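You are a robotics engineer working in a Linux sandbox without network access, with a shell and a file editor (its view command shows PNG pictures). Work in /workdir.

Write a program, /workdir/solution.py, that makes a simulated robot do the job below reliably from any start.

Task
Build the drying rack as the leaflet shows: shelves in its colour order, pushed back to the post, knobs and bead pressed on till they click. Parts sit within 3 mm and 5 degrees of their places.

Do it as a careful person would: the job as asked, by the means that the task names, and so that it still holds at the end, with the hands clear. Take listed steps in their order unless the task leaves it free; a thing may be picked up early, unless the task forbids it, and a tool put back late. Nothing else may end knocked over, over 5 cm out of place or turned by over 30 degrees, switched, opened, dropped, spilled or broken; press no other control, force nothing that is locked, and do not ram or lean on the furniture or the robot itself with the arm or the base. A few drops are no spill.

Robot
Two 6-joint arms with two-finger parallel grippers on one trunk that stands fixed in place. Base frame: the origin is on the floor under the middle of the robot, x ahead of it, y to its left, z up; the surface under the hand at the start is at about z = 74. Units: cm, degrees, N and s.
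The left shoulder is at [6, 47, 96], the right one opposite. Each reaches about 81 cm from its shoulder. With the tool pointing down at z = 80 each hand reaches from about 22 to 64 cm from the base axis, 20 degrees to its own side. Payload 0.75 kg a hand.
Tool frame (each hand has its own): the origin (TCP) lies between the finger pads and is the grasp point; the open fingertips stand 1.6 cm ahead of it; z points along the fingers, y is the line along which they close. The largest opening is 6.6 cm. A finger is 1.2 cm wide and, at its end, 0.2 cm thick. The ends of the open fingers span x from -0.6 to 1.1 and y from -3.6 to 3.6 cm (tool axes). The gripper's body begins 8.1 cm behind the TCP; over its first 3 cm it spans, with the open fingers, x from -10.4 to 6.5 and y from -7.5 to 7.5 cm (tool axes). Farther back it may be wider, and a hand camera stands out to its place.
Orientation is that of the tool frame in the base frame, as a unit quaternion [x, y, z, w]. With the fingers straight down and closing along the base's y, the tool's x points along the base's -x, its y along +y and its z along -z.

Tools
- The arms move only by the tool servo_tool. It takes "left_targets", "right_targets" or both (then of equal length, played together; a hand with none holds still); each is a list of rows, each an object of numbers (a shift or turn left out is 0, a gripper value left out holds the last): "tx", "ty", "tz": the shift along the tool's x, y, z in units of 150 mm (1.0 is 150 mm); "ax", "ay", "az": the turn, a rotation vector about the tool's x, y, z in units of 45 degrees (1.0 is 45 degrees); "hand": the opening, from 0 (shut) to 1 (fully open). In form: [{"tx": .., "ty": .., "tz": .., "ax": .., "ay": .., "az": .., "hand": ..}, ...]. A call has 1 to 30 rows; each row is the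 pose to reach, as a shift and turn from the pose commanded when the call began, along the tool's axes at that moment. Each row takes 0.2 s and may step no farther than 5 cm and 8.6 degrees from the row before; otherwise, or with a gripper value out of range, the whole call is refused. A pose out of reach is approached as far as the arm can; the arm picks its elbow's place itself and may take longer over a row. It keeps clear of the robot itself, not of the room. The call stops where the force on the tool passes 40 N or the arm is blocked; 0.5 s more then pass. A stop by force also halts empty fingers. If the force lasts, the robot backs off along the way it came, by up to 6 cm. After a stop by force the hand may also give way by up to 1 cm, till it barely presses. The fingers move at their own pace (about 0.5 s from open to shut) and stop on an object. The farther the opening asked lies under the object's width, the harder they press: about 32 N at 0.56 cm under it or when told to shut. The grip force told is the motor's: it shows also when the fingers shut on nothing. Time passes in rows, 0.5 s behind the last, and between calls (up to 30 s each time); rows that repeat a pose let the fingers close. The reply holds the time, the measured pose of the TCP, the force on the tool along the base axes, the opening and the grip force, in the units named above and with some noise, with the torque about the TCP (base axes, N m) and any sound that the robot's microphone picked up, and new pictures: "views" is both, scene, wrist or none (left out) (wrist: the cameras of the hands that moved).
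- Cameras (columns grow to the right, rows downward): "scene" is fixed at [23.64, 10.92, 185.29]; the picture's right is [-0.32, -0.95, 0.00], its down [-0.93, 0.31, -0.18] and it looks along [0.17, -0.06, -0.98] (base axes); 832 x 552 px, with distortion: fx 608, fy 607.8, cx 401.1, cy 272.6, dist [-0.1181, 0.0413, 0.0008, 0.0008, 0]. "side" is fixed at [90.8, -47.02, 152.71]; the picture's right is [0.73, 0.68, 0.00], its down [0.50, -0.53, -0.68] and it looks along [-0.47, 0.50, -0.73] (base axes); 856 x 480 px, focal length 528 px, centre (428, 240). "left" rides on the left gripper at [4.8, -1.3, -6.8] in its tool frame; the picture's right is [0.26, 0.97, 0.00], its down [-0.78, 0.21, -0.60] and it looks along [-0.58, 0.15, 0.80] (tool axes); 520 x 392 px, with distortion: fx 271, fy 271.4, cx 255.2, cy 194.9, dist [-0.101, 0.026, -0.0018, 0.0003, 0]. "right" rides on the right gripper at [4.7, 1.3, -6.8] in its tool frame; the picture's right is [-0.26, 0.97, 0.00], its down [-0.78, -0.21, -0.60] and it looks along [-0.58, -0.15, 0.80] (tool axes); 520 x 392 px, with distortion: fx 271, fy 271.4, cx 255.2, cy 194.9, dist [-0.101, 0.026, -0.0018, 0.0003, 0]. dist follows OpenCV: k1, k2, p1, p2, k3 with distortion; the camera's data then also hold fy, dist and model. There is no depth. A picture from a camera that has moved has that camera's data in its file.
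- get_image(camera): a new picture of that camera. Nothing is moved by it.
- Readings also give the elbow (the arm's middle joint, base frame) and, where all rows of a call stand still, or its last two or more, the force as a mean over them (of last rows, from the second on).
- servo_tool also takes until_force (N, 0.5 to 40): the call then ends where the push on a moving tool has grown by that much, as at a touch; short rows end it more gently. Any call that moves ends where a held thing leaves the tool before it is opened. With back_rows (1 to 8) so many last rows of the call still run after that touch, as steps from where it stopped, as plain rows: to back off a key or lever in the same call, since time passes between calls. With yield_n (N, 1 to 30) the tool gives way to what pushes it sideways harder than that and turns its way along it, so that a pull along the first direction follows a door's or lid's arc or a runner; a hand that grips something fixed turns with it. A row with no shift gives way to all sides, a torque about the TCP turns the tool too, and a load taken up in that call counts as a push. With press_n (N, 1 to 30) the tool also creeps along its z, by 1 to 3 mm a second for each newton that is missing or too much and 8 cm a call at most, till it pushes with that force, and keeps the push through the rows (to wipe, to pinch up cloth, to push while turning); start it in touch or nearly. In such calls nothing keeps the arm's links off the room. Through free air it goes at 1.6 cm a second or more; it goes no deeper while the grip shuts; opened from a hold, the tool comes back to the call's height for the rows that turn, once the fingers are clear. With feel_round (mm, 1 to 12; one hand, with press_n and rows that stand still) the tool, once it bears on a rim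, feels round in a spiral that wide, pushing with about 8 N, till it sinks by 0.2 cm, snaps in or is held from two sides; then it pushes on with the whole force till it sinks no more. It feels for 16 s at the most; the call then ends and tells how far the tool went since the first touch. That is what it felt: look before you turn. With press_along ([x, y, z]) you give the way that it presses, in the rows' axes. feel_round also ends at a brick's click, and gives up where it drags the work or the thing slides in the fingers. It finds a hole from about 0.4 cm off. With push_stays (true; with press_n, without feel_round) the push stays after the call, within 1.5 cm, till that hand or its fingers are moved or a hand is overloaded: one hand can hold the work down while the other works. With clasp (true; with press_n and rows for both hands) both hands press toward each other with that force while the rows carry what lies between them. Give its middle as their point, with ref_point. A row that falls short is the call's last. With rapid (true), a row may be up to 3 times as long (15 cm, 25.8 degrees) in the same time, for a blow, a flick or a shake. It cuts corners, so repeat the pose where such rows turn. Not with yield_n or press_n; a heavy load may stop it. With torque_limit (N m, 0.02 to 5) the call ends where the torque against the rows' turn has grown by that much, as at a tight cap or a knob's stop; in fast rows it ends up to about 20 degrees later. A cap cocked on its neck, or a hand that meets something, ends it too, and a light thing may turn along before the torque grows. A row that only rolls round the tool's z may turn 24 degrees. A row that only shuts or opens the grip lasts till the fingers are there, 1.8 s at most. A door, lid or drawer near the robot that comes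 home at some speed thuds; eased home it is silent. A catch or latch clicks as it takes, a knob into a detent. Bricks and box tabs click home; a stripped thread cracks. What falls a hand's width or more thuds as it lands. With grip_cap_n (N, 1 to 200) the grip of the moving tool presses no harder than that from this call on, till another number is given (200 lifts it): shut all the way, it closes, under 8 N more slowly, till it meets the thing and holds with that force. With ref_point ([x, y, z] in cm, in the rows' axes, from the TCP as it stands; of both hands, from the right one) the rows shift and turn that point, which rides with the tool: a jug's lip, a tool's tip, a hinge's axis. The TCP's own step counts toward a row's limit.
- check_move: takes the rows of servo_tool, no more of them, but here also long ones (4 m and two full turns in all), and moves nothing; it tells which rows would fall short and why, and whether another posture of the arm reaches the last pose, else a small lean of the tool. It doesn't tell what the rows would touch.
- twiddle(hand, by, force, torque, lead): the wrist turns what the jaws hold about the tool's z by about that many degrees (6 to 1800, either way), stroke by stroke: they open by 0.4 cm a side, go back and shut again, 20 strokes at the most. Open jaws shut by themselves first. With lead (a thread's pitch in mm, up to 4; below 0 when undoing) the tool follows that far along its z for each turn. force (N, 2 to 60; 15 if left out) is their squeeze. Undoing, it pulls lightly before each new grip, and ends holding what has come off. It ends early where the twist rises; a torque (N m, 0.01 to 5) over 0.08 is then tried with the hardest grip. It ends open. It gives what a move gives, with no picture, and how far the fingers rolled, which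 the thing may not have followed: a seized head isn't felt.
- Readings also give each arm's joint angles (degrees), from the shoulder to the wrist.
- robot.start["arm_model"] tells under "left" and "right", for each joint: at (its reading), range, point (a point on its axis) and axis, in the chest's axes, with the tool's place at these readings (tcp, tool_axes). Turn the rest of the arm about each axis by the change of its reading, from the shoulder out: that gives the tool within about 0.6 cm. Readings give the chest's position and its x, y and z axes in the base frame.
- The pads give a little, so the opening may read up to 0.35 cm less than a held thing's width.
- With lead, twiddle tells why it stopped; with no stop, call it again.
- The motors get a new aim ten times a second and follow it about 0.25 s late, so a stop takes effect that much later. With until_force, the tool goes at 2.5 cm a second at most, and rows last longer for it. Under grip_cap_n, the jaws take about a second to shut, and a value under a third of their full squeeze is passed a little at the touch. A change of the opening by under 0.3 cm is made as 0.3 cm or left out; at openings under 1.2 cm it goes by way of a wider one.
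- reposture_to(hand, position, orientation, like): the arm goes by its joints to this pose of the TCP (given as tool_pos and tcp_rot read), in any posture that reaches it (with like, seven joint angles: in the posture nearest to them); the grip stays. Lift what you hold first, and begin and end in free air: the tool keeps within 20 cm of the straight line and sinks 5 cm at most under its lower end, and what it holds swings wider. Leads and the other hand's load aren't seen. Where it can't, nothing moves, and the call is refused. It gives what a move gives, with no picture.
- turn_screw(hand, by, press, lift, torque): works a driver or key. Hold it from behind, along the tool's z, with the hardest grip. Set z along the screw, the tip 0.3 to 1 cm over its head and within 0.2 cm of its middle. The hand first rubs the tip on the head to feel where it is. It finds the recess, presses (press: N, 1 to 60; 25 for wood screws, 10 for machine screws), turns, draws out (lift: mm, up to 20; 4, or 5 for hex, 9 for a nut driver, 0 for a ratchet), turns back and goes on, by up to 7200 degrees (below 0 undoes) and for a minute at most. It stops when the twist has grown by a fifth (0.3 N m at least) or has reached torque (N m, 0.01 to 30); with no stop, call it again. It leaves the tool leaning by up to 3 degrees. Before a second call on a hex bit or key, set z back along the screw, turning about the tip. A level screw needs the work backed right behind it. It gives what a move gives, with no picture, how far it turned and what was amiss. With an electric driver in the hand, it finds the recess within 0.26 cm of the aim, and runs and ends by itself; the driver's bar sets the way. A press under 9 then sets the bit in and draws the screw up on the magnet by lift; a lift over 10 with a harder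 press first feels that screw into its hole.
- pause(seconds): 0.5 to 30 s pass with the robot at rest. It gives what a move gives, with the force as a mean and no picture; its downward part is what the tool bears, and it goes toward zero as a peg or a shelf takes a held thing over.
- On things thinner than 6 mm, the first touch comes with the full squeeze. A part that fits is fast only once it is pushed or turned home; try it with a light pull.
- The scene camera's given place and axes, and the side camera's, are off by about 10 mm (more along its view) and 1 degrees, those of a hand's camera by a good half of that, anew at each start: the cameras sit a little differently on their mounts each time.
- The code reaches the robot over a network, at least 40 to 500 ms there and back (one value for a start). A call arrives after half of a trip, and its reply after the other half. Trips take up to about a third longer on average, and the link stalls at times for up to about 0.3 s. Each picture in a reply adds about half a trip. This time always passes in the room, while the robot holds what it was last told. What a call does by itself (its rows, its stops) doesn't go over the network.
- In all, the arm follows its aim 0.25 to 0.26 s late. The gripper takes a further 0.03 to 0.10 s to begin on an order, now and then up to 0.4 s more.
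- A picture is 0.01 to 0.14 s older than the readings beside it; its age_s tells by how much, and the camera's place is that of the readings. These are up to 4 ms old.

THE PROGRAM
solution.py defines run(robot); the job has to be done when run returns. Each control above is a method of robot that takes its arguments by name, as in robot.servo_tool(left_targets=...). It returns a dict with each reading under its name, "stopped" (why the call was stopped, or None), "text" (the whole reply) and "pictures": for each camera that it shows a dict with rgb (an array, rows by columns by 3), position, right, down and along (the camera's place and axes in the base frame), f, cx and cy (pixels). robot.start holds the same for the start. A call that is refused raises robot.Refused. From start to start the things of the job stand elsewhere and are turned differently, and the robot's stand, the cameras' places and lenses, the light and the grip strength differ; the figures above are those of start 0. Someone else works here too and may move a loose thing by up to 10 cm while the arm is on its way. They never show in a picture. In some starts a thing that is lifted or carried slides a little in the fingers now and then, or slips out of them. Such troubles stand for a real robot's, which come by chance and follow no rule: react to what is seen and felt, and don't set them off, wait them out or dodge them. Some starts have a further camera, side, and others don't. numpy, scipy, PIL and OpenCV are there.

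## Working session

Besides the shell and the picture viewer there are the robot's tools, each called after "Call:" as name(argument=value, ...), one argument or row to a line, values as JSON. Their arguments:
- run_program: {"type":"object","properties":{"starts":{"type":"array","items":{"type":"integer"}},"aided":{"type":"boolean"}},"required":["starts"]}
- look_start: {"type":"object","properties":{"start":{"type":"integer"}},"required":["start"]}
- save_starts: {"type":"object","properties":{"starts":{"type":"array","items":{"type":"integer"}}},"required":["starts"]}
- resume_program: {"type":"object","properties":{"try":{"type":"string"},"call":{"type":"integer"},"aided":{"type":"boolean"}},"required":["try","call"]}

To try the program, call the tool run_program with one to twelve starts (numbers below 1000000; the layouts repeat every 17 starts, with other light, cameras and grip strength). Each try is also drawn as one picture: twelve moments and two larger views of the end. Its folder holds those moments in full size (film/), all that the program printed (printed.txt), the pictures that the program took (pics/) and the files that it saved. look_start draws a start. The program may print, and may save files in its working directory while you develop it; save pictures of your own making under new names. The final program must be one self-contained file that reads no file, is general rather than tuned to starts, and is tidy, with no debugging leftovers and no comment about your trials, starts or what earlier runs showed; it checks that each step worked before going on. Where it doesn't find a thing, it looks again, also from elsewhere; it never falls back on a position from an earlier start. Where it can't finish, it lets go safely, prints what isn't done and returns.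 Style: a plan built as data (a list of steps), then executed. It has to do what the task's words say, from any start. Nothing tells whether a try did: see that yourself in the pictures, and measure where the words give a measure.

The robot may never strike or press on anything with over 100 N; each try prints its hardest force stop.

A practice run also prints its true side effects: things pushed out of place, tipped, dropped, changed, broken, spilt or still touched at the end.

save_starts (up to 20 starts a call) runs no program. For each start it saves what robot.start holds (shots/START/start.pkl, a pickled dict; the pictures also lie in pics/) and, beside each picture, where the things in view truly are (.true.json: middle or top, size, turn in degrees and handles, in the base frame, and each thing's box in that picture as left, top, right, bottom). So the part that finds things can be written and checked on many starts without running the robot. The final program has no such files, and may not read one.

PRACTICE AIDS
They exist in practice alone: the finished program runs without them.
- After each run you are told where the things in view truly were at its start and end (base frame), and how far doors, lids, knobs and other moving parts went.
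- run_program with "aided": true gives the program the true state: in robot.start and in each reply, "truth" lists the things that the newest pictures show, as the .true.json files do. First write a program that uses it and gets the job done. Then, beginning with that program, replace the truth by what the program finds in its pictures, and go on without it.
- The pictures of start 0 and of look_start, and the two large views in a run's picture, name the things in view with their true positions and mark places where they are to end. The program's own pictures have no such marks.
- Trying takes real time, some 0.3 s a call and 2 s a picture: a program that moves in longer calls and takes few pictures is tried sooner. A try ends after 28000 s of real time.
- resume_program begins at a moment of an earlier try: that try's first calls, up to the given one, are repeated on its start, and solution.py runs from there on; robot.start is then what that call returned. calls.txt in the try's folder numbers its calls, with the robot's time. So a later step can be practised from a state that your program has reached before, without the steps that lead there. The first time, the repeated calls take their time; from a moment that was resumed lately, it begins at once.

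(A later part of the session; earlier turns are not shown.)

```bash
cd /workdir && cat src/i_eyes.py src/k_hands.py
```

```text
# ------------------------------------------------------------------- seeing

SURE, FAINT = 0.5, 0.38
SHIFTED = spread((0.7, 0.7, 0.15), (2, 2, 7))
SLIPPED = spread((0.9, 0.05, 1.1), (1.5, 8, 1.5))


class Eyes:
    """Fits the things' shapes to pictures and tells the belief."""

    def __init__(self, robot, belief, arms):
        self.robot, self.belief, self.arms = robot, belief, arms
        self.to_tool, self.details, self.slack = {}, {}, {}
        for camera, picture in robot.start["pictures"].items():
            if camera in SIDE:
                self.to_tool[camera] = inv(camera_pose(picture)) @ tool_of(robot.start, camera)
                mount = find_mount(camera, [(View(picture), arms.opening[camera])])[0]
                belief.put(camera + " camera", mount, spread((0.03, 0.03, 0.06), 0.25), camera)
            else:
                T = camera_pose(picture)
                axes = twice(T[:3, :3])
                belief.put(camera + " camera", T, axes @ spread((1.0, 1.0, 1.8), 1.0) @ axes.T)

    def picture(self, camera):
        picture = self.robot.get_image(camera=camera)["pictures"][camera]
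        if camera in SIDE:
            self.arms.read_tool(camera, camera_pose(picture) @ self.to_tool[camera], self.belief.joints[camera])
        return View(picture)

    def screens(self, camera, members):
        """What may stand between a camera and some things."""
        belief, found = self.belief, []
        back = inv(belief.pose(camera + " camera"))
        for hand in SIDE:
            if hand == camera:
                found += finger_screens(belief.local[hand + " camera"], self.arms.opening[hand])
            else:
                found.append((arm_boxes(hand, self.arms.posture(hand), self.arms.opening[hand]), back, 0.1))
        return found + [(kind.shape, back @ belief.pose(other), -0.04) for other, kind in KINDS.items()
                        if other in belief.local and other not in (*members, *BOARDS)]

    def members(self, name):
        """The thing and all that is joined to it, with their poses on it."""
        return {other: self.belief.pose(other, name) for other in KINDS if self.belief.rides(other, name)}

    def mind(self, detail, name, members, middle, reach, cm):
        """Make a frame of the edges within reach of a point of a thing; they may lie so many cm off their place."""
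        self.details[detail] = members, middle, reach
        self.belief.put(detail, np.eye(4), spread(cm, 0.001), name)

    def in_fingers(self, name, cov):
        """The covariance of a held thing's pose that comes of its moving about the fingertips."""
        arm = lever(self.belief.local[name][:3, 3] - FINGERTIP)
        return arm @ cov @ arm.T

    def look(self, camera, *names):
        """Take a picture, and tell which of the things it shows where they are thought to be, or near there."""
        view = self.picture(camera)
        return {name for name in names if self.see(camera, view, name)}

    def see(self, camera, view, name):
        """True if the thing is found, False if it is missing, None if too little of it can be seen."""
        belief, eye = self.belief, camera + " camera"
        prior, doubt = belief.pose(name, eye), belief.doubt(name, eye)
        axes = twice(belief.pose(belief.parent[name], eye)[:3, :3])
        held = belief.parent[name] in SIDE
        slack = self.in_fingers(name, SLIPPED) if held else self.slack.get(name, SHIFTED)
        members, *within = self.details.get(name) or [self.members(name)]
        shape = Group([(KINDS[other].shape, T) for other, T in members.items()], *within)
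        screens, best = self.screens(camera, members), None
        for cov in [doubt + spread(0.06, 0.2)] if within else [doubt + spread(0.06, 0.5), doubt + axes @ slack @ axes.T]:
            match = fit_shape(view, shape, prior, cov, screens)
            if match is not None and (best is None or match.support > best[0].support + 0.08):
                best = match, cov
            if best is None or best[0].support > SURE + (0.25 if held else 0.12):
                break
        if best is None:
            return None
        match, cov = best
        noise, back = self.noise(view, match), twice(match.pose[:3, :3].T)
        seen = belief.likeness(name, eye, back @ noise @ back.T)
        damp = np.linalg.inv(np.eye(6) + match.information @ noise * 0.16)
        information, doubt = damp @ match.information, belief.doubt(seen, eye)
        pull = damp @ ((match.information + np.linalg.inv(cov)) @ offset(prior, match.pose)
                       - match.information @ offset(prior, belief.pose(seen, eye)))
        surprise = pull @ np.linalg.lstsq(information + information @ doubt @ information, pull, rcond=1e-9)[0]
        trace("see", camera, name, view, match, prior, surprise)
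        if match.support < (FAINT if surprise < 25 else np.inf if within else SURE):
            return False
        if surprise > 25:
            belief.loosen(name, slack)
        belief.learn(eye, seen, information, pull)
        return True

    @staticmethod
    def noise(view, match):
        """How far off a match may be because a picture shows edges a little beside the shape's."""
        middle = match.points.mean(0)
        far, sight = norm(middle), unit(middle)
        aside = match.points - np.outer(match.points @ sight, sight)
        _, sizes, ways = np.linalg.svd(aside / np.sqrt(len(aside)), full_matrices=False)
        size = match.points.std(0).sum() * 0.8
        wide, thin = (0.012 + 0.25 * far / view.focal[0]) / np.clip([size, 1.8 * sizes[1]], 0.2, size)
        axes = lever(match.pose[:3, 3] - middle) @ twice(frame((0, 0, 0), sight, ways[0])[:3, :3])
        across = 0.008 + 0.0006 * far
        return axes @ spread((across, across, far * (thin + 0.001)), 0.08 + 0.6 * np.array([thin, thin, wide]) / DEG) @ axes.T


def trace(*what):
    pass
# ------------------------------------------------------- taking and carrying

REST = np.array([30, -18, 112, 0, 80, 0]) * DEG
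ASIDE = np.array([88, -16, 112, 0, 80, 0]) * DEG
HOVER = 5.5
SPARE = 1.3
LIFT = 3.0
AWKWARD = 5.0
FLAT = spread((50, 50, 0.03), (0.1, 0.1, 500))


@dataclass
class Hold:
    """How a thing is taken: by which hand and grip, turned how where it lies and where it goes."""
    name: str
    hand: str
    grip: Grip
    take: np.ndarray
    put: np.ndarray


def backed(T, cm):
    return T @ shift(z=-cm)


def lifted(T):
    return [T, moved(T, EZ * LIFT)]


class Hands:
    """Moves that any step needs: getting about, looking, taking and letting go."""

    def __init__(self, robot):
        self.belief = Belief()
        self.arms = Arms(robot, self.belief)
        self.eyes = Eyes(robot, self.belief, self.arms)
        self.fixed = [FURNITURE]
        self.reserved = Boxes.of()
        self.holds = {}

    def things(self):
        return [name for name in KINDS if name in self.belief.local]

    def boxes(self, name, origin=None):
        return KINDS[name].boxes.at(self.belief.pose(name, origin))

    def held(self, hand):
        return [name for name in self.things() if self.belief.holder(name) == hand]

    def arm(self, hand):
        return Boxes.join([arm_boxes(hand, self.arms.posture(hand), self.arms.opening[hand])]
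                          + [self.boxes(name) for name in self.held(hand)])

    def space(self, hand, opening, touch=(), without=(), more=(), alone=False):
        """What the arm has to keep clear of; alone leaves out the other arm and what either holds."""
        lying = [n for n in self.things() if not self.belief.holder(n) and n not in (*touch, *without)]
        obstacles = self.fixed + [self.boxes(n) for n in lying] + list(more) + ([] if alone else [self.arm(OTHER[hand])])
        load = [] if alone else [self.boxes(n, hand) for n in self.held(hand)]
        return Space(hand, opening, obstacles, [self.boxes(n) for n in touch], Boxes.join(load) if load else None)

    def go(self, hand, q, opening=None):
        """Take the arm to a posture along a clear route."""
        if q is None:
            raise Trouble("out of the %s arm's reach" % hand)
        start = self.arms.posture(hand)
        if joint_way(start, q) < 0.5 and opening is None:
            return
        width = max(self.arms.opening[hand], opening or 0)
        route = self.space(hand, width).route(start, q)
        if route is None and not self.held(OTHER[hand]) and not self.resting(OTHER[hand]):
            self.rest(OTHER[hand])
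            route = self.space(hand, width).route(start, q)
        if route is None:
            raise Trouble("no clear way for the %s arm" % hand)
        self.arms.follow(hand, route, opening, 0.8 if self.held(hand) else 1.2)

    def travel(self, hand, goal, opening=None):
        self.go(hand, posture(hand, goal), opening)

    def rest(self, hand, where=REST):
        self.go(hand, where * [-SIDE[hand], 1, 1, 1, 1, 1])

    def resting(self, hand):
        return any(joint_way(self.arms.posture(hand), q * [-SIDE[hand], 1, 1, 1, 1, 1]) < 4 for q in (REST, ASIDE))

    def sweep(self, hand, poses, opening):
        """The room that an arm takes up at some tool poses."""
        postures = [posture(hand, T) for T in poses]
        return Boxes.join([arm_boxes(hand, q, opening) for q in postures if q is not None])

    def make_way(self, hand, poses):
        """Put the other arm to rest if it stands where this one is to work."""
        if not self.held(OTHER[hand]) and self.arm(OTHER[hand]).room(self.sweep(hand, poses, OPEN)).min() < 2.5:
            self.rest(OTHER[hand])

    def viewpoints(self, hand, points, far, way=None, avoid=(), screens=()):
        """Postures from which the hand's camera sees the points, the best first.

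        The first points count most; way is the wanted line of sight.
        """
        points = np.reshape(points, (-1, 3))
        middle, mount = points.mean(0), self.belief.local[hand + " camera"]
        outward = math.atan2(*(middle - shoulder(hand))[1::-1])
        sight = mount[:3, :3] @ unit([0, -0.3, 1])
        leans = [(0, 0), (20, 180)] + [(tilt, swing) for tilt in (20, 40, 60) for swing in (-50, -25, 0, 25, 50)]
        tilt, swing, roll, cm = np.array([(*lean, roll, cm) for lean in leans for roll in range(0, 360, 20)
                                          for cm in (far, far * 1.25, far * 1.55)]).T
        R = about(2, outward + swing * DEG) @ about(1, np.pi - tilt * DEG) @ about(2, roll * DEG)
        found, good = postures_for(hand, pose(middle - R @ mount[:3, 3] - R @ sight * cm[:, None], R))
        costs = 0.5 * strain(found) + joint_way(self.arms.posture(hand), found) / 60 + (cm / far - 1) * 1.5
        costs += 0 if way is None else 6 * (1 - R @ sight @ unit(way))
        found, costs = found[good], costs[good]
        if not len(found):
            return []
        room = self.space(hand, OPEN, more=avoid).room(found)
        blocks = Boxes.join([self.boxes(n) for n in self.things() if n not in BOARDS
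                             and self.belief.holder(n) is None] + list(screens))
        good = []
        for cost, q, left in zip(costs, found, room):
            if left >= SAFE_GAP:
                T = forward(hand, q)
                eye = apply(T, mount[:3, 3])
                near = points + unit(eye - points) * 0.6
                hidden = Boxes.join([blocks, finger_boxes(OPEN - 1).at(T), finger_boxes(OPEN).at(T)]).hides(eye, near, -0.05)
                seen = apply(inv(T @ mount), points)
                hidden |= (np.abs(seen[:, :2]) > seen[:, 2:] * [0.85, 0.66]).any(1)
                lost = np.average(hidden, weights=1 / (1.0 + np.arange(len(points))))
                if lost < 0.6:
                    good.append((cost + 8 * lost, q))
        return [q for _, q in sorted(good, key=lambda item: item[0])]

    def watch(self, hand, points, far=18, way=None, avoid=(), screens=()):
        """Take the hand's camera to where it sees the points; False if there is no such place."""
        for q in self.viewpoints(hand, points, far, way, avoid, screens)[:2]:
            try:
                self.go(hand, q, OPEN)
                return True
            except Trouble as trouble:
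                trace("note", str(trouble))
        return False

    @staticmethod
    def rate(space, tools):
        """How much each line of tool poses is disliked, without bound if it cannot be had; it is entered at its first."""
        _, across, down = np.moveaxis(tools[..., 0, 2, :3], -1, 0)
        postures, good = line_postures(space.hand, np.concatenate([backed(tools[..., :1, :, :], HOVER * 0.8), tools], -3))
        strains = strain(postures)
        costs = strains[..., 1] + 0.4 * strains.max(-1) + 6 * np.abs(across)
        good = good[..., -1] & (np.abs(across) < 0.5) & (down < -0.4)
        if good.any():
            rooms = space.rooms(postures[good].reshape(-1, 6)).reshape(3, good.sum(), -1).min(2)
            costs[good] += 2 * np.maximum(0.1 - rooms[0], 0) + 1.2 * np.maximum(1.6 - rooms[1:].min(0), 0) ** 2
            good[good] = rooms.min(0) > 0
        return np.where(good, costs, np.inf)

    def options(self, name, path, hands=tuple(SIDE), more=(), without=()):
        """The ways to hold a thing at path[0] and along the other poses: cost and turn by hand and grip."""
        kind, found = KINDS[name], {}
        opening = min(OPEN, max(grip.width for grip in kind.grips) + SPARE)
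        tools = np.array(path) @ (np.array(kind.turns) @ np.array([[grip.tool] for grip in kind.grips]))[:, :, None]
        for hand in hands:
            space = self.space(hand, opening, without=[name, *without], more=more, alone=True)
            space.all = Boxes.join([space.all, kind.boxes.at(path[0])])
            for number, costs in enumerate(self.rate(space, tools)):
                if np.isfinite(costs.min()):
                    found[hand, number] = costs.min() + kind.grips[number].cost / 2, kind.turns[costs.argmin()]
        return found

    def ground(self, points):
        """The height of the table or board under each point."""
        on = [(np.abs(apply(inv(self.belief.pose(n)), points)[..., :2]) < BOARD_HALF).all(-1)
              for n in BOARDS if n in self.belief.local]
        return TABLE + BOARD * np.any(on, axis=0)

    def spots(self, name):
        """Poses in which the thing can be set down, clear of all else and near to either hand."""
        kind, found = KINDS[name], []
        others = Boxes.join(self.fixed[1:] + [self.reserved] + [self.boxes(n)[int(n in BOARDS):] for n in self.things()
                                                                if not self.belief.rides(n, name)])
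        grid = np.array([(x, y, 0) for x in np.arange(30, 58, 2.0) for y in np.arange(-50, 51, 2.0)])
        outline = kind.shape.corners - kind.shape.centre
        for rest in kind.rests:
            spins = len(kind.turns) > 4 and abs(rest[2, 2]) > 0.9
            for R in [turn(EZ, a * DEG) @ rest for a in range(0, 1 if spins else 360, 45)]:
                under = self.ground(grid[:, None] + (outline + unit(outline) * 0.8) @ R[:3, :3].T)
                middle = apply(R, kind.shape.centre) * [1, 1, 0]
                poses = np.array([moved(R, p - middle + EZ * z) for p, z in zip(grid, under[:, 0])])
                room = kind.boxes.at(poses).room(others).reshape(len(poses), -1).min(1)
                for side in SIDE.values():
                    cost = np.linalg.norm(grid - [40, 16 * side, 0], axis=1) - 6 * room
                    cost[(room < 0.8) | (np.ptp(under, axis=1) > 0)] = np.inf
                    found += [poses[cost.argmin()]] if np.isfinite(cost.min()) else []
        return found

    def choose(self, name, path, hands=tuple(SIDE), more=()):
        """How to take a thing toward path[0], and where to set it down on the way if one hold will not do."""
        places = [self.belief.pose(name), None]
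        options = [self.options(name, lifted(places[0])), self.options(name, path, hands, more)]

        def best(i, j):
            return min([(options[i][key][0] + options[j][key][0], key) for key in options[i] if key in options[j]],
                       default=(np.inf, None))

        if best(0, 1)[0] > AWKWARD and options[0] and options[1]:
            places += self.spots(name)
            options += [self.options(name, lifted(T)) for T in places[2:]]
        stops = shortest_path([[best(i, j)[0] + AWKWARD * 0.7 for j in range(len(places))] for i in range(len(places))])
        if stops is None:
            raise Trouble("no hand can take the %s to its place (%d, %d)" % (name, len(options[0]), len(options[1])))
        hand, number = key = best(0, stops[1])[1]
        take, put = options[0][key][1], options[stops[1]][key][1]
        trace("note", "choice %s %s cost %.1f grip %d stops %d" % (name, hand, best(0, stops[1])[0], number, len(stops)))
        return Hold(name, hand, KINDS[name].grips[number], take, put @ inv(take)), places[stops[1]]

    def pinch(self, hold):
        """Bring the fingers to a thing, by sight, and shut them on it."""
        name, hand, arms, width = hold.name, hold.hand, self.arms, hold.grip.width

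        def goal():
            return self.belief.pose(name) @ hold.take @ hold.grip.tool

        self.make_way(hand, [goal(), backed(goal(), HOVER)])
        for _ in range(3):
            before = goal()
            self.travel(hand, backed(before, HOVER * 0.8), OPEN)
            if not self.eyes.look(hand, name):
                raise Missing(name)
            if gap(before, goal())[0] < 1.2 and gap(before, goal())[1] < 10 * DEG:
                break
        arms.line(hand, backed(goal(), 3.0), 0.9, min(OPEN, width + self.spare(name)))
        arms.line(hand, backed(goal(), 1.7), 0.7, point=FINGERTIP)
        arms.settle(hand, backed(goal(), 1.6), FINGERTIP, goal()[:3, 2], 0.1)
        arms.line(hand, goal(), 0.6, free=False, point=FINGERTIP)
        trace("miss", "take", arms.miss(hand, goal(), FINGERTIP))
        if 0.35 < norm(arms.miss(hand, goal(), FINGERTIP)) < 0.8:
            arms.line(hand, goal(), 0.3, free=False, point=FINGERTIP)
        if norm(arms.miss(hand, goal(), FINGERTIP)) > 0.45:
            arms.line(hand, backed(goal(), HOVER * 0.8), free=False)
            self.belief.loosen(name, SHIFTED / 4)
            raise Trouble("the fingers did not get down to the " + name)
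        arms.settle(hand, goal(), FINGERTIP, goal()[:3, 2], 0.12, 1)
        found = arms.grip(hand, 0)
        trace("note", "grip %s %.2f for %.2f, force %s" % (name, found, width, arms.reply[hand + "_gripper_force"]))
        if not width - 0.6 < found < width + 0.3:
            arms.grip(hand, width + self.spare(name))
            arms.line(hand, backed(arms.tool(hand), HOVER * 0.8))
            self.belief.loosen(name, SHIFTED)
            raise Trouble("the fingers did not shut on the %s as they should" % name)

    def take(self, hold):
        """Pinch a thing; from now on it rides with the hand."""
        name = hold.name
        self.pinch(hold)
        self.holds[name] = hold
        self.belief.attach(name, hold.hand)
        self.belief.loosen(name, self.eyes.in_fingers(name, spread((0.03, 0.1, 0.03), (1.0, 0.7, 1.0))))
        self.centre_in_fingers(name, inv(hold.take @ hold.grip.tool))

    @staticmethod
    def spare(name):
        return 0.55 if name == "base" else SPARE

    def centre_in_fingers(self, name, planned):
        """Shut fingers have the thing midway between them, with its faces along theirs."""
        belief = self.belief
        now = belief.local[name]
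        rows = lever(FINGERTIP - now[:3, 3])
        d = rows @ offset(now, planned)
        information = np.diag([0, 1 / 0.03 ** 2, 0, 1 / (0.8 * DEG) ** 2, 0, 1 / (0.8 * DEG) ** 2])
        belief.learn(belief.parent[name], name, rows.T @ information @ rows, rows.T @ information @ d)

    def lift(self, hold):
        """Raise a thing clear of where it lay, and see how it sits in the fingers."""
        height = self.belief.pose(hold.name)[2, 3] + LIFT
        for _ in range(3):
            rise = height - self.belief.pose(hold.name)[2, 3]
            if rise < 0.6:
                break
            self.arms.line(hold.hand, moved(self.arms.tool(hold.hand), EZ * rise), 0.8, free=False)
            self.eyes.look(hold.hand, hold.name)

    def set_down(self, hold, place):
        """Put a held thing down on the table or a board."""
        hand = hold.hand

        def goal(high):
            return moved(place @ hold.put @ inv(self.belief.local[hold.name]), EZ * high)

        self.make_way(hand, [goal(0), goal(LIFT)])
        self.travel(hand, goal(LIFT))
        self.eyes.look(hand, hold.name)
        self.arms.line(hand, goal(0.8), 0.8)
        self.arms.line(hand, goal(-0.15), 0.3, free=False)
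        self.let_go(hold)
        self.belief.loosen(hold.name, spread(0.3, 5))
        self.belief.assume(None, hold.name, place @ hold.put, FLAT)
        self.arms.grip(hand, OPEN)
        if not self.eyes.look(hand, hold.name):
            raise Missing(hold.name)

    def poke(self, name, point, way, depth):
        """Push a thing along a way with the shut fingers, until a point of it has gone so far."""
        tools = np.array([frame((0, 0, 0), math.sin(tilt) * heading(swing) - math.cos(tilt) * EZ, flip * heading(swing + np.pi / 2))
                          for tilt in np.arange(0, 61, 10) * DEG for swing in np.arange(24) * 15 * DEG for flip in (1, -1)])
        tools = tools[(tools[:, :3, 2] @ way > 0.4) & (np.abs(tools[:, :3, 1] @ way) < 0.4)]
        corners = np.array([finger_point(1, 0, edge) for edge in (0, 1)])
        tips = corners[(way @ tools[:, :3, :3] @ corners.T).argmax(1)]
        tools[:, :3, 3] = -np.einsum("nij,nj->ni", tools[:, :3, :3], tips)

        def lines(shorts):
            return np.stack([moved(tools, apply(self.belief.pose(name), point) - way * d) for d in shorts], 1)

        riders = [other for other in self.things() if self.belief.rides(other, name)]
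        costs = {hand: self.rate(self.space(hand, 0, touch=riders, alone=True), lines([1.5, 0])) + 0.05 * joint_way(
            self.arms.posture(hand), postures_for(hand, lines([0])[:, 0])[0]) for hand in SIDE if not self.held(hand)}
        hand = min(costs, key=lambda key: costs[key].min())
        best = costs[hand].argmin()
        if not np.isfinite(costs[hand][best]):
            raise Trouble("no hand can push the " + name)
        start = lines([2.5])[best, 0]
        self.make_way(hand, [start, backed(start, HOVER)])
        self.travel(hand, moved(start, EZ * 1.5), OPEN)
        self.eyes.look(hand, name)
        self.arms.grip(hand, 0)
        start, near, end = lines([2.5, 0.6, -depth])[best]
        self.arms.line(hand, start, 0.8)
        self.arms.line(hand, near, 0.6, point=tips[best])
        self.arms.line(hand, end, 0.25, free=False, point=tips[best])
        trace("miss", "poke", self.arms.miss(hand, end, tips[best]))
        self.arms.line(hand, moved(start, EZ * 1.5), 0.8, free=False)
        self.arms.grip(hand, OPEN)
        return hand

    def let_go(self, hold, parent=None):
        """Leave a held thing where it is."""
        del self.holds[hold.name]
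        self.belief.attach(hold.name, parent)
        self.belief.loosen(hold.name, spread(0.08, 1.0))
        self.withdraw(hold)

    def withdraw(self, hold):
        """Open the fingers and draw them back."""
        hand = hold.hand
        self.arms.grip(hand, min(OPEN, hold.grip.width + self.spare(hold.name)))
        self.arms.line(hand, backed(self.arms.tool(hand), HOVER * 0.75), 1.0, free=False)


class Missing(Trouble):
    """A thing is not where it was thought to be."""

    def __init__(self, name):
        super().__init__("the %s is not where it was" % name)
        self.name = name
```

```bash
cd /workdir && cat src/m_rack.py
```

```text
# ---------------------------------------------------------- building the rack

FACING = -90 * DEG
BRINK = 0.55
STROKE = 1.1 * np.array([1, 1, 0.75, 0.55, 0.35, 0.16, 0])
PECKS = [(0, 0)] * 3 + [(r * math.cos(a), r * math.sin(a)) for r in (0.1, 0.18) for a in np.array([0, 2, 4, 1, 3, 5]) * np.pi / 3]
WIGGLE = [(r * math.cos(a), r * math.sin(a)) for r, a in zip(np.r_[np.linspace(0.08, 0.26, 14), 0.13, 0], np.arange(16) * 0.95)]
NUDGED = {"base": spread((0.03, 0.03, 0.005), (0.03, 0.03, 0.15)), "yoke": spread((0.2, 0.02, 0.02), 0.1),
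          "rod": spread((0.1, 0.02, 0.02), 0.1), "shelf": spread((0.03, 0.1, 0.03), (0.5, 0.1, 0.3))}


@dataclass
class Gate:
    """An opening that a part's nose has to find, so far short of the seat, and where it is checked on its way on.

    The opening is made of the edges within reach of a point of the parent.
    """
    short: float
    stops: tuple
    middle: tuple
    reach: tuple


@dataclass
class Seat:
    """Where a part belongs: its pose on its parent, and the way along which its nose goes in.

    The other hand's camera looks at the sights, along the sight way. If the part ends short,
    it is pushed at its tail. What slides is held up, with its nose down.
    """
    parent: str
    pose: np.ndarray
    way: np.ndarray
    nose: tuple
    tail: tuple
    gates: list
    sights: list
    sight_way: tuple
    standoff: float = 3.0
    slides: bool = False

    def before(self, short):
        """The part's pose on its parent so far short of the seat."""
        T = moved(self.pose, -self.way * short)
        if self.slides and short > 0:
            nose = shift(*self.nose)
            T = moved(T, EZ * min(0.55, short * 0.5)) @ nose @ turn(EX, -min(6.0, short) * DEG) @ inv(nose)
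        return T

    def shorts(self):
        first = self.gates[0].short
        return [0, first / 3, first / 1.5, first, first + self.standoff]


def panel_seat(side):
    x = side * SLOT_X
    return Seat("base", shift(x, SLOT_Y, 0), -EZ, (0, 0, -TENON), (0, 0, EAR_TOP),
                [Gate(TENON, (TENON - 0.5, -0.1), (x, SLOT_Y, 0), (0.8, 3.4, 0.1))],
                [(x, -3.8, 0), (x, 2.2, 0), (x, -6.3, 3), (x, 4.7, 3), (x, -6.3, 9), (0, -7.6, 0)], (side * 0.7, 0.7, -0.6))


def shelf_seat(level):
    z = RAILS[level]
    return Seat("base", shift(0, POST_Y - POST[0] - SHELF_HALF, z), EY, (0, SHELF_HALF, 0), (0, TONGUE_END, 0.2),
                [Gate(11.4, (10.2, 7.5, 4, 1, -0.03), (0, -6.3, z + 1), (7, 1.5, 3))],
                [(x, y, z + 1.6) for y in (-6.6, -10) for x in (-5, 5)], (0, 0.6, -0.8), 1.6, True)


def knob_seat(colour):
    peg = PEG_TOP - SHELF_HIGH
    return Seat(colour + " shelf", shift(0, PEG_Y, SHELF_HIGH + KNOB[1]), -EZ, (0, 0, -KNOB[1]), (0, 0, KNOB[1]),
                [Gate(peg, (peg - 0.45,), (0, PEG_Y, 1), (2, 2, 2))],
                [(0, PEG_Y, PEG_TOP + 0.1), (-1.7, PEG_Y, 1), (1.7, PEG_Y, 1), (-4, -SHELF_HALF, 1), (4, -SHELF_HALF, 1)],
                (0, 0.5, -0.4), 2.2)


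ROD_HIGH = EAR_HOLE - PANEL_TOP - PLATE
EARS = np.array([(x, y, EAR_TOP) for y in (-1.7, 1.7) for x in (-SLOT_X, SLOT_X)])
SEATS = {
    "left panel": panel_seat(-1),
    "right panel": panel_seat(1),
    "post": Seat("base", shift(0, POST_Y, -POST_DEPTH), -EZ, (0, 0, 0), (0, 0, POST[1]),
                 [Gate(POST_DEPTH, (POST_DEPTH - 0.45, 0.1), (0, POST_Y, 0), (1, 1, 0.1))],
                 [(0, POST_Y, 0), (0, POST_Y, 3), (0, POST_Y, 7)], (0, 0.7, -0.7)),
    "yoke": Seat("base", shift(0, SLOT_Y, PANEL_TOP + PLATE), -EZ, (0, 0, -PLATE), (0, 0, PLATE),
                 [Gate(EAR_TOP - PANEL_TOP, (4.3, 3.2, 0), (0, SLOT_Y, EAR_TOP), (8, 2, 3.5))],
                 [*EARS + [0, SLOT_Y, -1.5], *[(x, -3.4, EAR_TOP + 1.2) for x in (-8, 0, 8)]], (0.3, 1, -0.35)),
    "rod": Seat("yoke", frame((-SLOT_X - PLATE, 0, ROD_HIGH), EX, EZ), EX, (0, 0, ROD_LENGTH), (0, 0, -ROD_HEAD),
                [Gate(ROD_LENGTH, (14.1, 13.0, 8.5, 4.2), (-SLOT_X, 0, ROD_HIGH), (1, 2, 2)),
                 Gate(ROD_LENGTH - 2 * SLOT_X, (1.9, 0.8), (SLOT_X, 0, ROD_HIGH), (1, 2, 2))],
                [*[(x, -0.5, ROD_HIGH) for x in (-8.6, -10, -13, 0, 4)], *EARS - EZ * PANEL_TOP, (-8, -2.6, 0), (8, -2.6, 0)],
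                (0.3, 0.9, -0.3), 2.5),
    "bead": Seat("rod", shift(z=ROD_LENGTH - ROD_TIP + BEAD[1]), -EZ, (0, 0, -BEAD[1]), (0, 0, BEAD[1]),
                 [Gate(ROD_TIP, (ROD_TIP - 0.45,), (0, 0, ROD_LENGTH), (0.6, 0.6, 1.6))],
                 [(0, 0, ROD_LENGTH + z) for z in (0.3, 1.5, -3)], (0.1, 0.9, -0.3), 2.5),
}
BETWEEN_HANDS = Boxes.of((-5, 5, -12, 12, EAR_TOP + 2, 45))


class Builder(Hands):
    """The steps of the leaflet."""

    def __init__(self, robot):
        super().__init__(robot)
        self.seats, self.colours = dict(SEATS), COLOURS

    # The base

    def base_room(self, places):
        """How clear the base is of everything else on the table at each (x, y, yaw)."""
        others = self.fixed[1:] + [self.boxes(n) for n in self.things() if n != "base"]
        return KINDS["base"].boxes.at([self.base_at(p) for p in places]).room(Boxes.join(others))

    @staticmethod
    def base_at(place):
        return flat(place[0], place[1], TABLE + BASE[2], place[2])

    def in_rack(self, name, short=0.0):
        """The pose that a part is to have on the base."""
        return np.eye(4) if name == "base" else self.in_rack(self.seats[name].parent) @ self.seats[name].before(short)

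    def effort(self, base, limit):
        """How hard it is to build the rack on a base at this pose, reckoned up to a limit."""
        total = 0.0
        for name in ("post", "yoke", "right panel", "left panel", "rod", *[colour + " shelf" for colour in self.colours]):
            order = list(self.seats)
            done = ["base"] + order[:order.index(name)]
            rack = [KINDS[other].boxes.at(base @ self.in_rack(other)) for other in done]
            path = [base @ self.in_rack(name, d) for d in self.seats[name].shorts()[::2]]
            putting = self.options(name, path, more=rack, without=done)
            taking = self.options(name, lifted(self.belief.pose(name)), more=rack, without=done) if putting else {}
            ways = [taking[key][0] + putting[key][0] for key in taking if key in putting]
            if taking and name != "post" and "panel" not in name:
                ways.append(AWKWARD + sum(min(cost for cost, _ in found.values()) for found in (taking, putting)))
            total += min(ways, default=4 * AWKWARD)
            if total > limit:
                break
        return total

    def site(self):
        """Where the rack is best built, with its front toward the robot."""
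        places = np.array([(x, y, FACING + a * DEG) for x in np.arange(42, 55, 1.5) for y in np.arange(-18, 18.1, 1.5)
                           for a in range(-32, 33, 8)])
        places = places[self.base_room(places) > 1.0]
        if not len(places):
            raise Trouble("there is no room for the base")
        x, y, yaw = places.T
        costs = ((x - 44) / 5) ** 2 + ((y - 1) / 8) ** 2 + ((yaw - FACING) / (25 * DEG)) ** 2
        best = (np.inf, None)
        for index in np.argsort(costs)[:150]:
            if costs[index] < best[0]:
                best = min(best, (costs[index] + self.effort(self.base_at(places[index]), best[0] - costs[index]), index))
        trace("note", "site cost %.1f" % best[0])
        return places[best[1]]

    def base_path(self, site):
        """Poses along which the base can slide and turn to the site."""
        T = self.belief.pose("base")
        start = np.r_[T[:2, 3], site[2] + wrap(yaw_of(T) - site[2])]
        middle = np.mean([self.belief.pose(hand + " board")[1, 3] for hand in SIDE])
        nodes = [start, site] + [np.array([x, middle + dy, yaw]) for x in np.arange(39, 55, 3.0)
                                 for dy in (-1.5, 0, 1.5) for yaw in (start[2], site[2])]
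        least = min(0.7, self.base_room([start])[0] - 0.1)

        def length(a, b):
            return norm((a - b) * [1, 1, 9]) + 0.5 + max(0, a[0] + b[0] - 88) * abs(a[2] - b[2])

        def between(a, b):
            count = int(norm((a - b) * [1, 1, 14]) / 1.2) + 1
            return [a + (b - a) * (k + 1) / count for k in range(count)]

        for need in (max(least, 0.7), least, least - 0.5):
            path = shortest_path([[length(a, b) for a in nodes] for b in nodes],
                                 lambda i, j: self.base_room(between(nodes[i], nodes[j])).min() >= need)
            if path:
                return [self.base_at(p) for i, j in zip(path, path[1:]) for p in between(nodes[i], nodes[j])]
        raise Trouble("there is no room to turn the base")

    def square_base(self):
        """Slide the base, by one of its slots, to where the rack is to stand."""
        site = self.site()
        trace("note", "site %s" % site)
        for _ in range(7):
            now = self.belief.pose("base")
            cm, angle = gap(now, self.base_at(site))
            if cm < 0.9 and angle < 4 * DEG:
                return
            path, best = self.base_path(site), None
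            for hand in SIDE:
                space = self.space(hand, 3.0, without=["base"], alone=True)
                for grip in KINDS["base"].grips:
                    tools = np.array([now] + path) @ grip.tool
                    postures, good = line_postures(hand, np.stack([backed(tools, HOVER), tools], 1).reshape(-1, 4, 4))
                    good = np.logical_and.accumulate(good & (space.room(postures) > 0))
                    count = good.sum() // 2 - 1
                    if count > 0:
                        worth = 10 * count / len(path) - grip.cost - 0.3 * strain(postures[good]).max()
                        if best is None or worth > best[0]:
                            best = worth, count, Hold("base", hand, grip, np.eye(4), np.eye(4))
            if best is None:
                raise Trouble("no hand can move the base")
            _, count, hold = best
            trace("note", "drag %s %d/%d cost %.2f" % (hold.hand, count, len(path), hold.grip.cost))
            self.drag(hold, path[:count])
        raise Trouble("the base did not come to its site")

    def drag(self, hold, path):
        """Slide the base along a path. It may twist in the fingers, which are set square to it again to let go."""
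        hand = hold.hand
        self.make_way(hand, [T @ hold.grip.tool for T in path[::4] + path[-1:]])
        self.take(hold)
        poses = [moved(T @ inv(self.belief.local["base"]), EZ * 0.1) for T in path]
        self.arms.run(hand, self.arms.readings(hand, poses), free=False)
        self.arms.line(hand, poses[-1], free=False)
        self.belief.loosen("base", self.eyes.in_fingers("base", spread(0.3, 6)))
        self.belief.attach("base", None)
        self.belief.assume(None, "base", path[-1], FLAT)
        self.eyes.look(hand, "base")
        self.arms.line(hand, self.belief.pose("base") @ hold.grip.tool, 0.4, free=False)
        self.let_go(hold)
        self.belief.loosen("base", spread((0.3, 0.3, 0.1), (1, 1, 3)))
        self.belief.assume(None, "base", path[-1], FLAT)
        self.arms.grip(hand, OPEN)
        if not self.eyes.look(hand, "base"):
            raise Missing("base")

    # Parts that go into a seat

    def seated(self, name, short=0.0):
        """The part's pose in the room when it is so far short of its seat."""
        seat = self.seats[name]
        return self.belief.pose(seat.parent) @ seat.before(short)

    def way(self, name):
        seat = self.seats[name]
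        return self.belief.pose(seat.parent)[:3, :3] @ seat.way

    def focus(self, hold, gate):
        """Have the eyes mind the part's nose, and the mouth that it has to find."""
        name, seat = hold.name, self.seats[hold.name]
        back = inv(self.in_rack(seat.parent))
        rack = {other: back @ self.in_rack(other) for other in self.eyes.members("base")}
        self.eyes.mind("mouth", seat.parent, rack, gate.middle, gate.reach, (0.1, 0.1, 0.05))
        self.eyes.mind("nose", name, {name: np.eye(4)}, apply(inv(hold.put), seat.nose), 3.5, 0.015)

    def nose(self, hold):
        """The part's nose in the tool's frame."""
        return apply(self.belief.pose("nose", hold.hand) @ inv(hold.put), self.seats[hold.name].nose)

    def tool_for(self, hold, short, aside=(0, 0)):
        """The tool's pose when the part is so far short of its seat, and a little beside its way."""
        T = self.belief.pose("mouth") @ self.seats[hold.name].before(short) @ hold.put @ inv(self.belief.pose("nose", hold.hand))
        return moved(T, frame((0, 0, 0), self.way(hold.name), (1, 1, 1))[:3, :2] @ aside)

    def short(self, hold):
        """How far the part's nose is short of its seat."""
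        return float(self.way(hold.name) @ self.arms.miss(hold.hand, self.tool_for(hold, 0), self.nose(hold)))

    def fetch(self, name, hands=tuple(SIDE), more=()):
        """Take a part such that it can go into its seat; where one hold will not do, set it down in between."""
        for _ in range(4):
            hold, spot = self.choose(name, [self.seated(name, d) for d in self.seats[name].shorts()], hands, more)
            self.take(hold)
            self.lift(hold)
            if spot is None:
                return hold
            self.set_down(hold, spot)
        raise Trouble("the %s cannot be taken as it has to be" % name)

    def bring(self, hold):
        """Carry the part before its seat, and tell which cameras look on."""
        name, hand, seat = hold.name, hold.hand, self.seats[hold.name]
        self.focus(hold, seat.gates[0])
        poses, cameras = [self.tool_for(hold, d) for d in seat.shorts()], [hand]
        parent, opening = self.belief.pose(seat.parent), self.arms.opening[hand]
        sweep = self.sweep(hand, poses + [backed(poses[0], HOVER), moved(poses[-1], EZ * 5)], opening + SPARE)
        loads = KINDS[name].boxes.at([T @ self.belief.local[name] for T in poses])
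        way = self.belief.pose("base")[:3, :3] @ seat.sight_way
        if self.watch(OTHER[hand], apply(parent, seat.sights), 19, way, [sweep, loads], [self.sweep(hand, poses[3:4], opening)]):
            cameras.append(OTHER[hand])
        else:
            self.make_way(hand, poses)
        if seat.slides:
            above = moved(poses[-1], EZ * max(0.0, PLATFORM + 3 - self.seated(name)[2, 3]))
            self.travel(hand, moved(above, -self.way(name) * 1.5))
            self.sight(hold, [hand], "base")
            self.arms.line(hand, moved(self.tool_for(hold, seat.shorts()[-1]), EZ * 1.5), 1.5)
        else:
            self.travel(hand, poses[-1])
        self.sight(hold, cameras, "base", details=["mouth"])
        return cameras

    def marks(self, name, *more):
        """The things that show where a part's seat is; they may have been nudged."""
        marks = list(dict.fromkeys([*more, self.seats[name].parent]))
        for mark in marks:
            self.belief.loosen(mark, NUDGED[mark.split()[-1]])
        return marks

    def sight(self, hold, cameras, *more, details=()):
        """See how the part lies to its seat."""
        name = hold.name
        marks = self.marks(name, *more)
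        details = [*details, *["nose"] * bool(KINDS[name].shape.radius > 7 and name != "yoke" and "shelf" not in name)]
        self.belief.loosen(name, self.eyes.in_fingers(name, spread((0.015, 0.005, 0.015), (0.1, 0.3, 0.1))))
        seen = set().union(*[self.eyes.look(camera, *marks, name, *details) for camera in cameras])
        trace("nose", self, hold)
        if name not in seen:
            raise Trouble("the %s cannot be seen in the fingers" % name)

    def along(self, hold, shorts, aside=(0, 0), free=False):
        """Take the part through points of its way in."""
        poses, way = [self.tool_for(hold, d, aside) for d in shorts], self.way(hold.name)
        point = self.nose(hold) if abs(way[2]) < 0.5 else None
        path = self.arms.readings(hold.hand, poses, point, None if self.seats[hold.name].slides else way)
        self.arms.run(hold.hand, path, free=free)

    def wiggle(self, hold, aside, turned):
        """Move the nose about where it is held up, pressing lightly."""
        way, nose, short = self.way(hold.name), self.nose(hold), self.short(hold)
        poses = [self.tool_for(hold, short, aside + about(2, turned)[:2, :2] @ step) for step in WIGGLE]
        path = self.arms.readings(hold.hand, poses, nose, way)
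        self.arms.run(hold.hand, path + self.arms.strained(hold.hand, path[0], nose, way * 1.6), free=False)

    def aim(self, hold, gate, aside, cameras):
        """Draw the nose back and bring it to the brink of an opening, until it is seen to stand before it."""
        for _ in range(3):
            back = np.arange(self.short(hold), gate.short + BRINK + STROKE[0], 0.7)[1:]
            self.along(hold, np.r_[back, gate.short + BRINK + STROKE], aside, free=True)
            self.sight(hold, cameras)
            miss = self.arms.miss(hold.hand, self.tool_for(hold, self.short(hold), aside), self.nose(hold))
            if norm(miss) < 0.25 and self.short(hold) > gate.short + 0.1:
                break

    def advance(self, hold, gate, short, aside, cameras):
        """Take the part on along its way in; False if something holds it up."""
        for attempt in range(4):
            before = self.short(hold)
            self.along(hold, np.linspace(before, short - 0.05 * attempt, 6 if before - short < 1.5 else 9)[1:], aside)
            trace("nose", self, hold)
            if self.short(hold) < short + 0.25 or abs(self.way(hold.name)[2]) < 0.5:
                self.sight(hold, cameras)
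            if self.short(hold) < short + 0.25:
                return True
            if attempt and self.short(hold) > before - 0.1:
                break
            before = self.short(hold)
            self.wiggle(hold, aside, 2.4 * attempt)
            trace("note", "wiggled")
            self.sight(hold, cameras)
            if self.short(hold) < short + 0.25:
                return True
            if abs(self.short(hold) - gate.short) < 0.1:
                break
        return False

    def insert(self, hold, cameras):
        """Take the part in by sight; where its nose meets a rim, it is drawn back and tried a little aside."""
        for number, gate in enumerate(self.seats[hold.name].gates):
            if number:
                self.focus(hold, gate)
                self.sight(hold, cameras, details=["mouth"])
            for aside in np.array(PECKS):
                trace("note", "peck %s %.1f %s mouth %s" % (hold.name, gate.short, aside, self.belief.local["mouth"][:3, 3]))
                self.aim(hold, gate, aside, cameras)
                if all(self.advance(hold, gate, short, aside, cameras) for short in gate.stops):
                    break
            else:
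                raise Trouble("the %s does not go in" % hold.name)

    def leave(self, hold, cameras):
        """Let go of a part in its seat, and see how it sits."""
        name = hold.name
        self.let_go(hold, self.seats[name].parent)
        self.belief.local[name] = self.belief.local[name] @ inv(hold.put)
        self.eyes.slack[name] = spread(0.05 + 0.7 * np.abs(self.seats[name].way), 0.7)
        self.inspect(name, cameras)

    def inspect(self, name, cameras):
        """See how a part sits, and tell how far it is short of its seat."""
        seat = self.seats[name]
        marks = self.marks(name)
        self.belief.loosen(name, spread(0.03 + 0.3 * np.abs(seat.way), 0.5))
        for camera in cameras:
            self.eyes.look(camera, *marks, name)
        trace("seat", name, offset(seat.pose, self.belief.local[name]))

    def lack(self, name):
        """How far a part that has been let go is short of its seat."""
        seat = self.seats[name]
        return float(seat.way @ (seat.pose - self.belief.local[name])[:3, 3])

    def push_home(self, name, left=0.0):
        """Push a part on with the fingertips until it is no more than a little short of its seat."""
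        seat = self.seats[name]
        for extra in (0, 0.2, 0.5, 0.9):
            if self.lack(name) < 0.15 + left:
                return
            depth = self.lack(name) - left
            hand = self.poke(name, seat.tail, self.way(name), depth + extra)
            self.belief.local[name] = moved(self.belief.local[name], seat.way * depth)
            self.inspect(name, [hand])
        if self.lack(name) > 0.28:
            raise Trouble("the %s does not go home" % name)

    def fit(self, name):
        """Take a part and put it into its seat."""
        hold = self.fetch(name)
        cameras = self.bring(hold)
        self.insert(hold, cameras)
        self.leave(hold, cameras)
        self.push_home(name, 0.1)

    # Parts that click on

    def press(self, hold, backing=None):
        """Press a part on harder and harder, until there is a click; a backing hand presses against it."""
        arms, way = self.arms, self.way(hold.name)
        pushes = {hold.hand: (self.nose(hold), way)}
        if backing:
            pushes[backing] = FINGERTIP, -way
        goals = {hand: arms.tool(hand) for hand in pushes}
        trims = {hand: np.zeros(6) for hand in pushes}
        aims = {hand: self.belief.joints[hand] for hand in pushes}
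        start, clicked = goals[hold.hand], False
        for newtons in (2, 4, 6, 8, 10, 12, 14, 16, 18.5, 21, 23.5, 26, 28):
            paths = {}
            goals[hold.hand] = moved(start, -way * (way @ arms.miss(hold.hand, start, pushes[hold.hand][0])))
            for hand, (point, push) in pushes.items():
                trims[hand] += 0.7 * offset(arms.tool(hand), goals[hand])
                aim = arms.readings(hand, [nudge(goals[hand], trims[hand])], point)[0]
                aim = aim + arms.strained(hand, aim, point, push * newtons)
                paths[hand], aims[hand] = list(np.linspace(aims[hand], aim, 4)[1:]), aim
            reply = arms.play(paths, free=False)
            trace("press", self, hold, newtons, goals, pushes)
            clicked = any(sound in str(reply.get("heard", "")) for sound in ("snap", "click"))
            if clicked or self.short(hold) < -(1.0 if backing else 2.0):
                break
        arms.play({hand: list(np.linspace(aims[hand], self.belief.joints[hand], 7)[1:]) for hand in pushes}, free=False)
        return clicked

    def fit_bead(self):
        """Press the bead onto the rod, whose head the left hand holds against it."""
        apart = [BETWEEN_HANDS.at(self.belief.pose("base"))]
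        hold = self.fetch("bead", ["right"], apart)
        cameras = self.bring(hold)
        self.aim(hold, self.seats["bead"].gates[0], (0, 0), cameras)
        ways = self.options("rod", [self.belief.pose("rod")], ["left"], apart)
        if not ways:
            raise Trouble("the left hand cannot hold the rod")
        key = min(ways, key=lambda key: ways[key][0])
        backing = Hold("rod", "left", KINDS["rod"].grips[key[1]], ways[key][1], np.eye(4))
        self.pinch(backing)
        self.insert(hold, ["right"])
        self.press(hold, "left")
        self.leave(hold, ["right"])
        self.withdraw(backing)
        self.inspect("rod", ["left"])
        self.push_home("rod", 0.1)

    def fit_knob(self, name):
        hold = self.fetch(name)
        cameras = self.bring(hold)
        self.insert(hold, cameras)
        self.press(hold)
        self.sight(hold, cameras)
        self.leave(hold, cameras)
        self.inspect(self.seats[name].parent, cameras)
        self.push_home(self.seats[name].parent)
```

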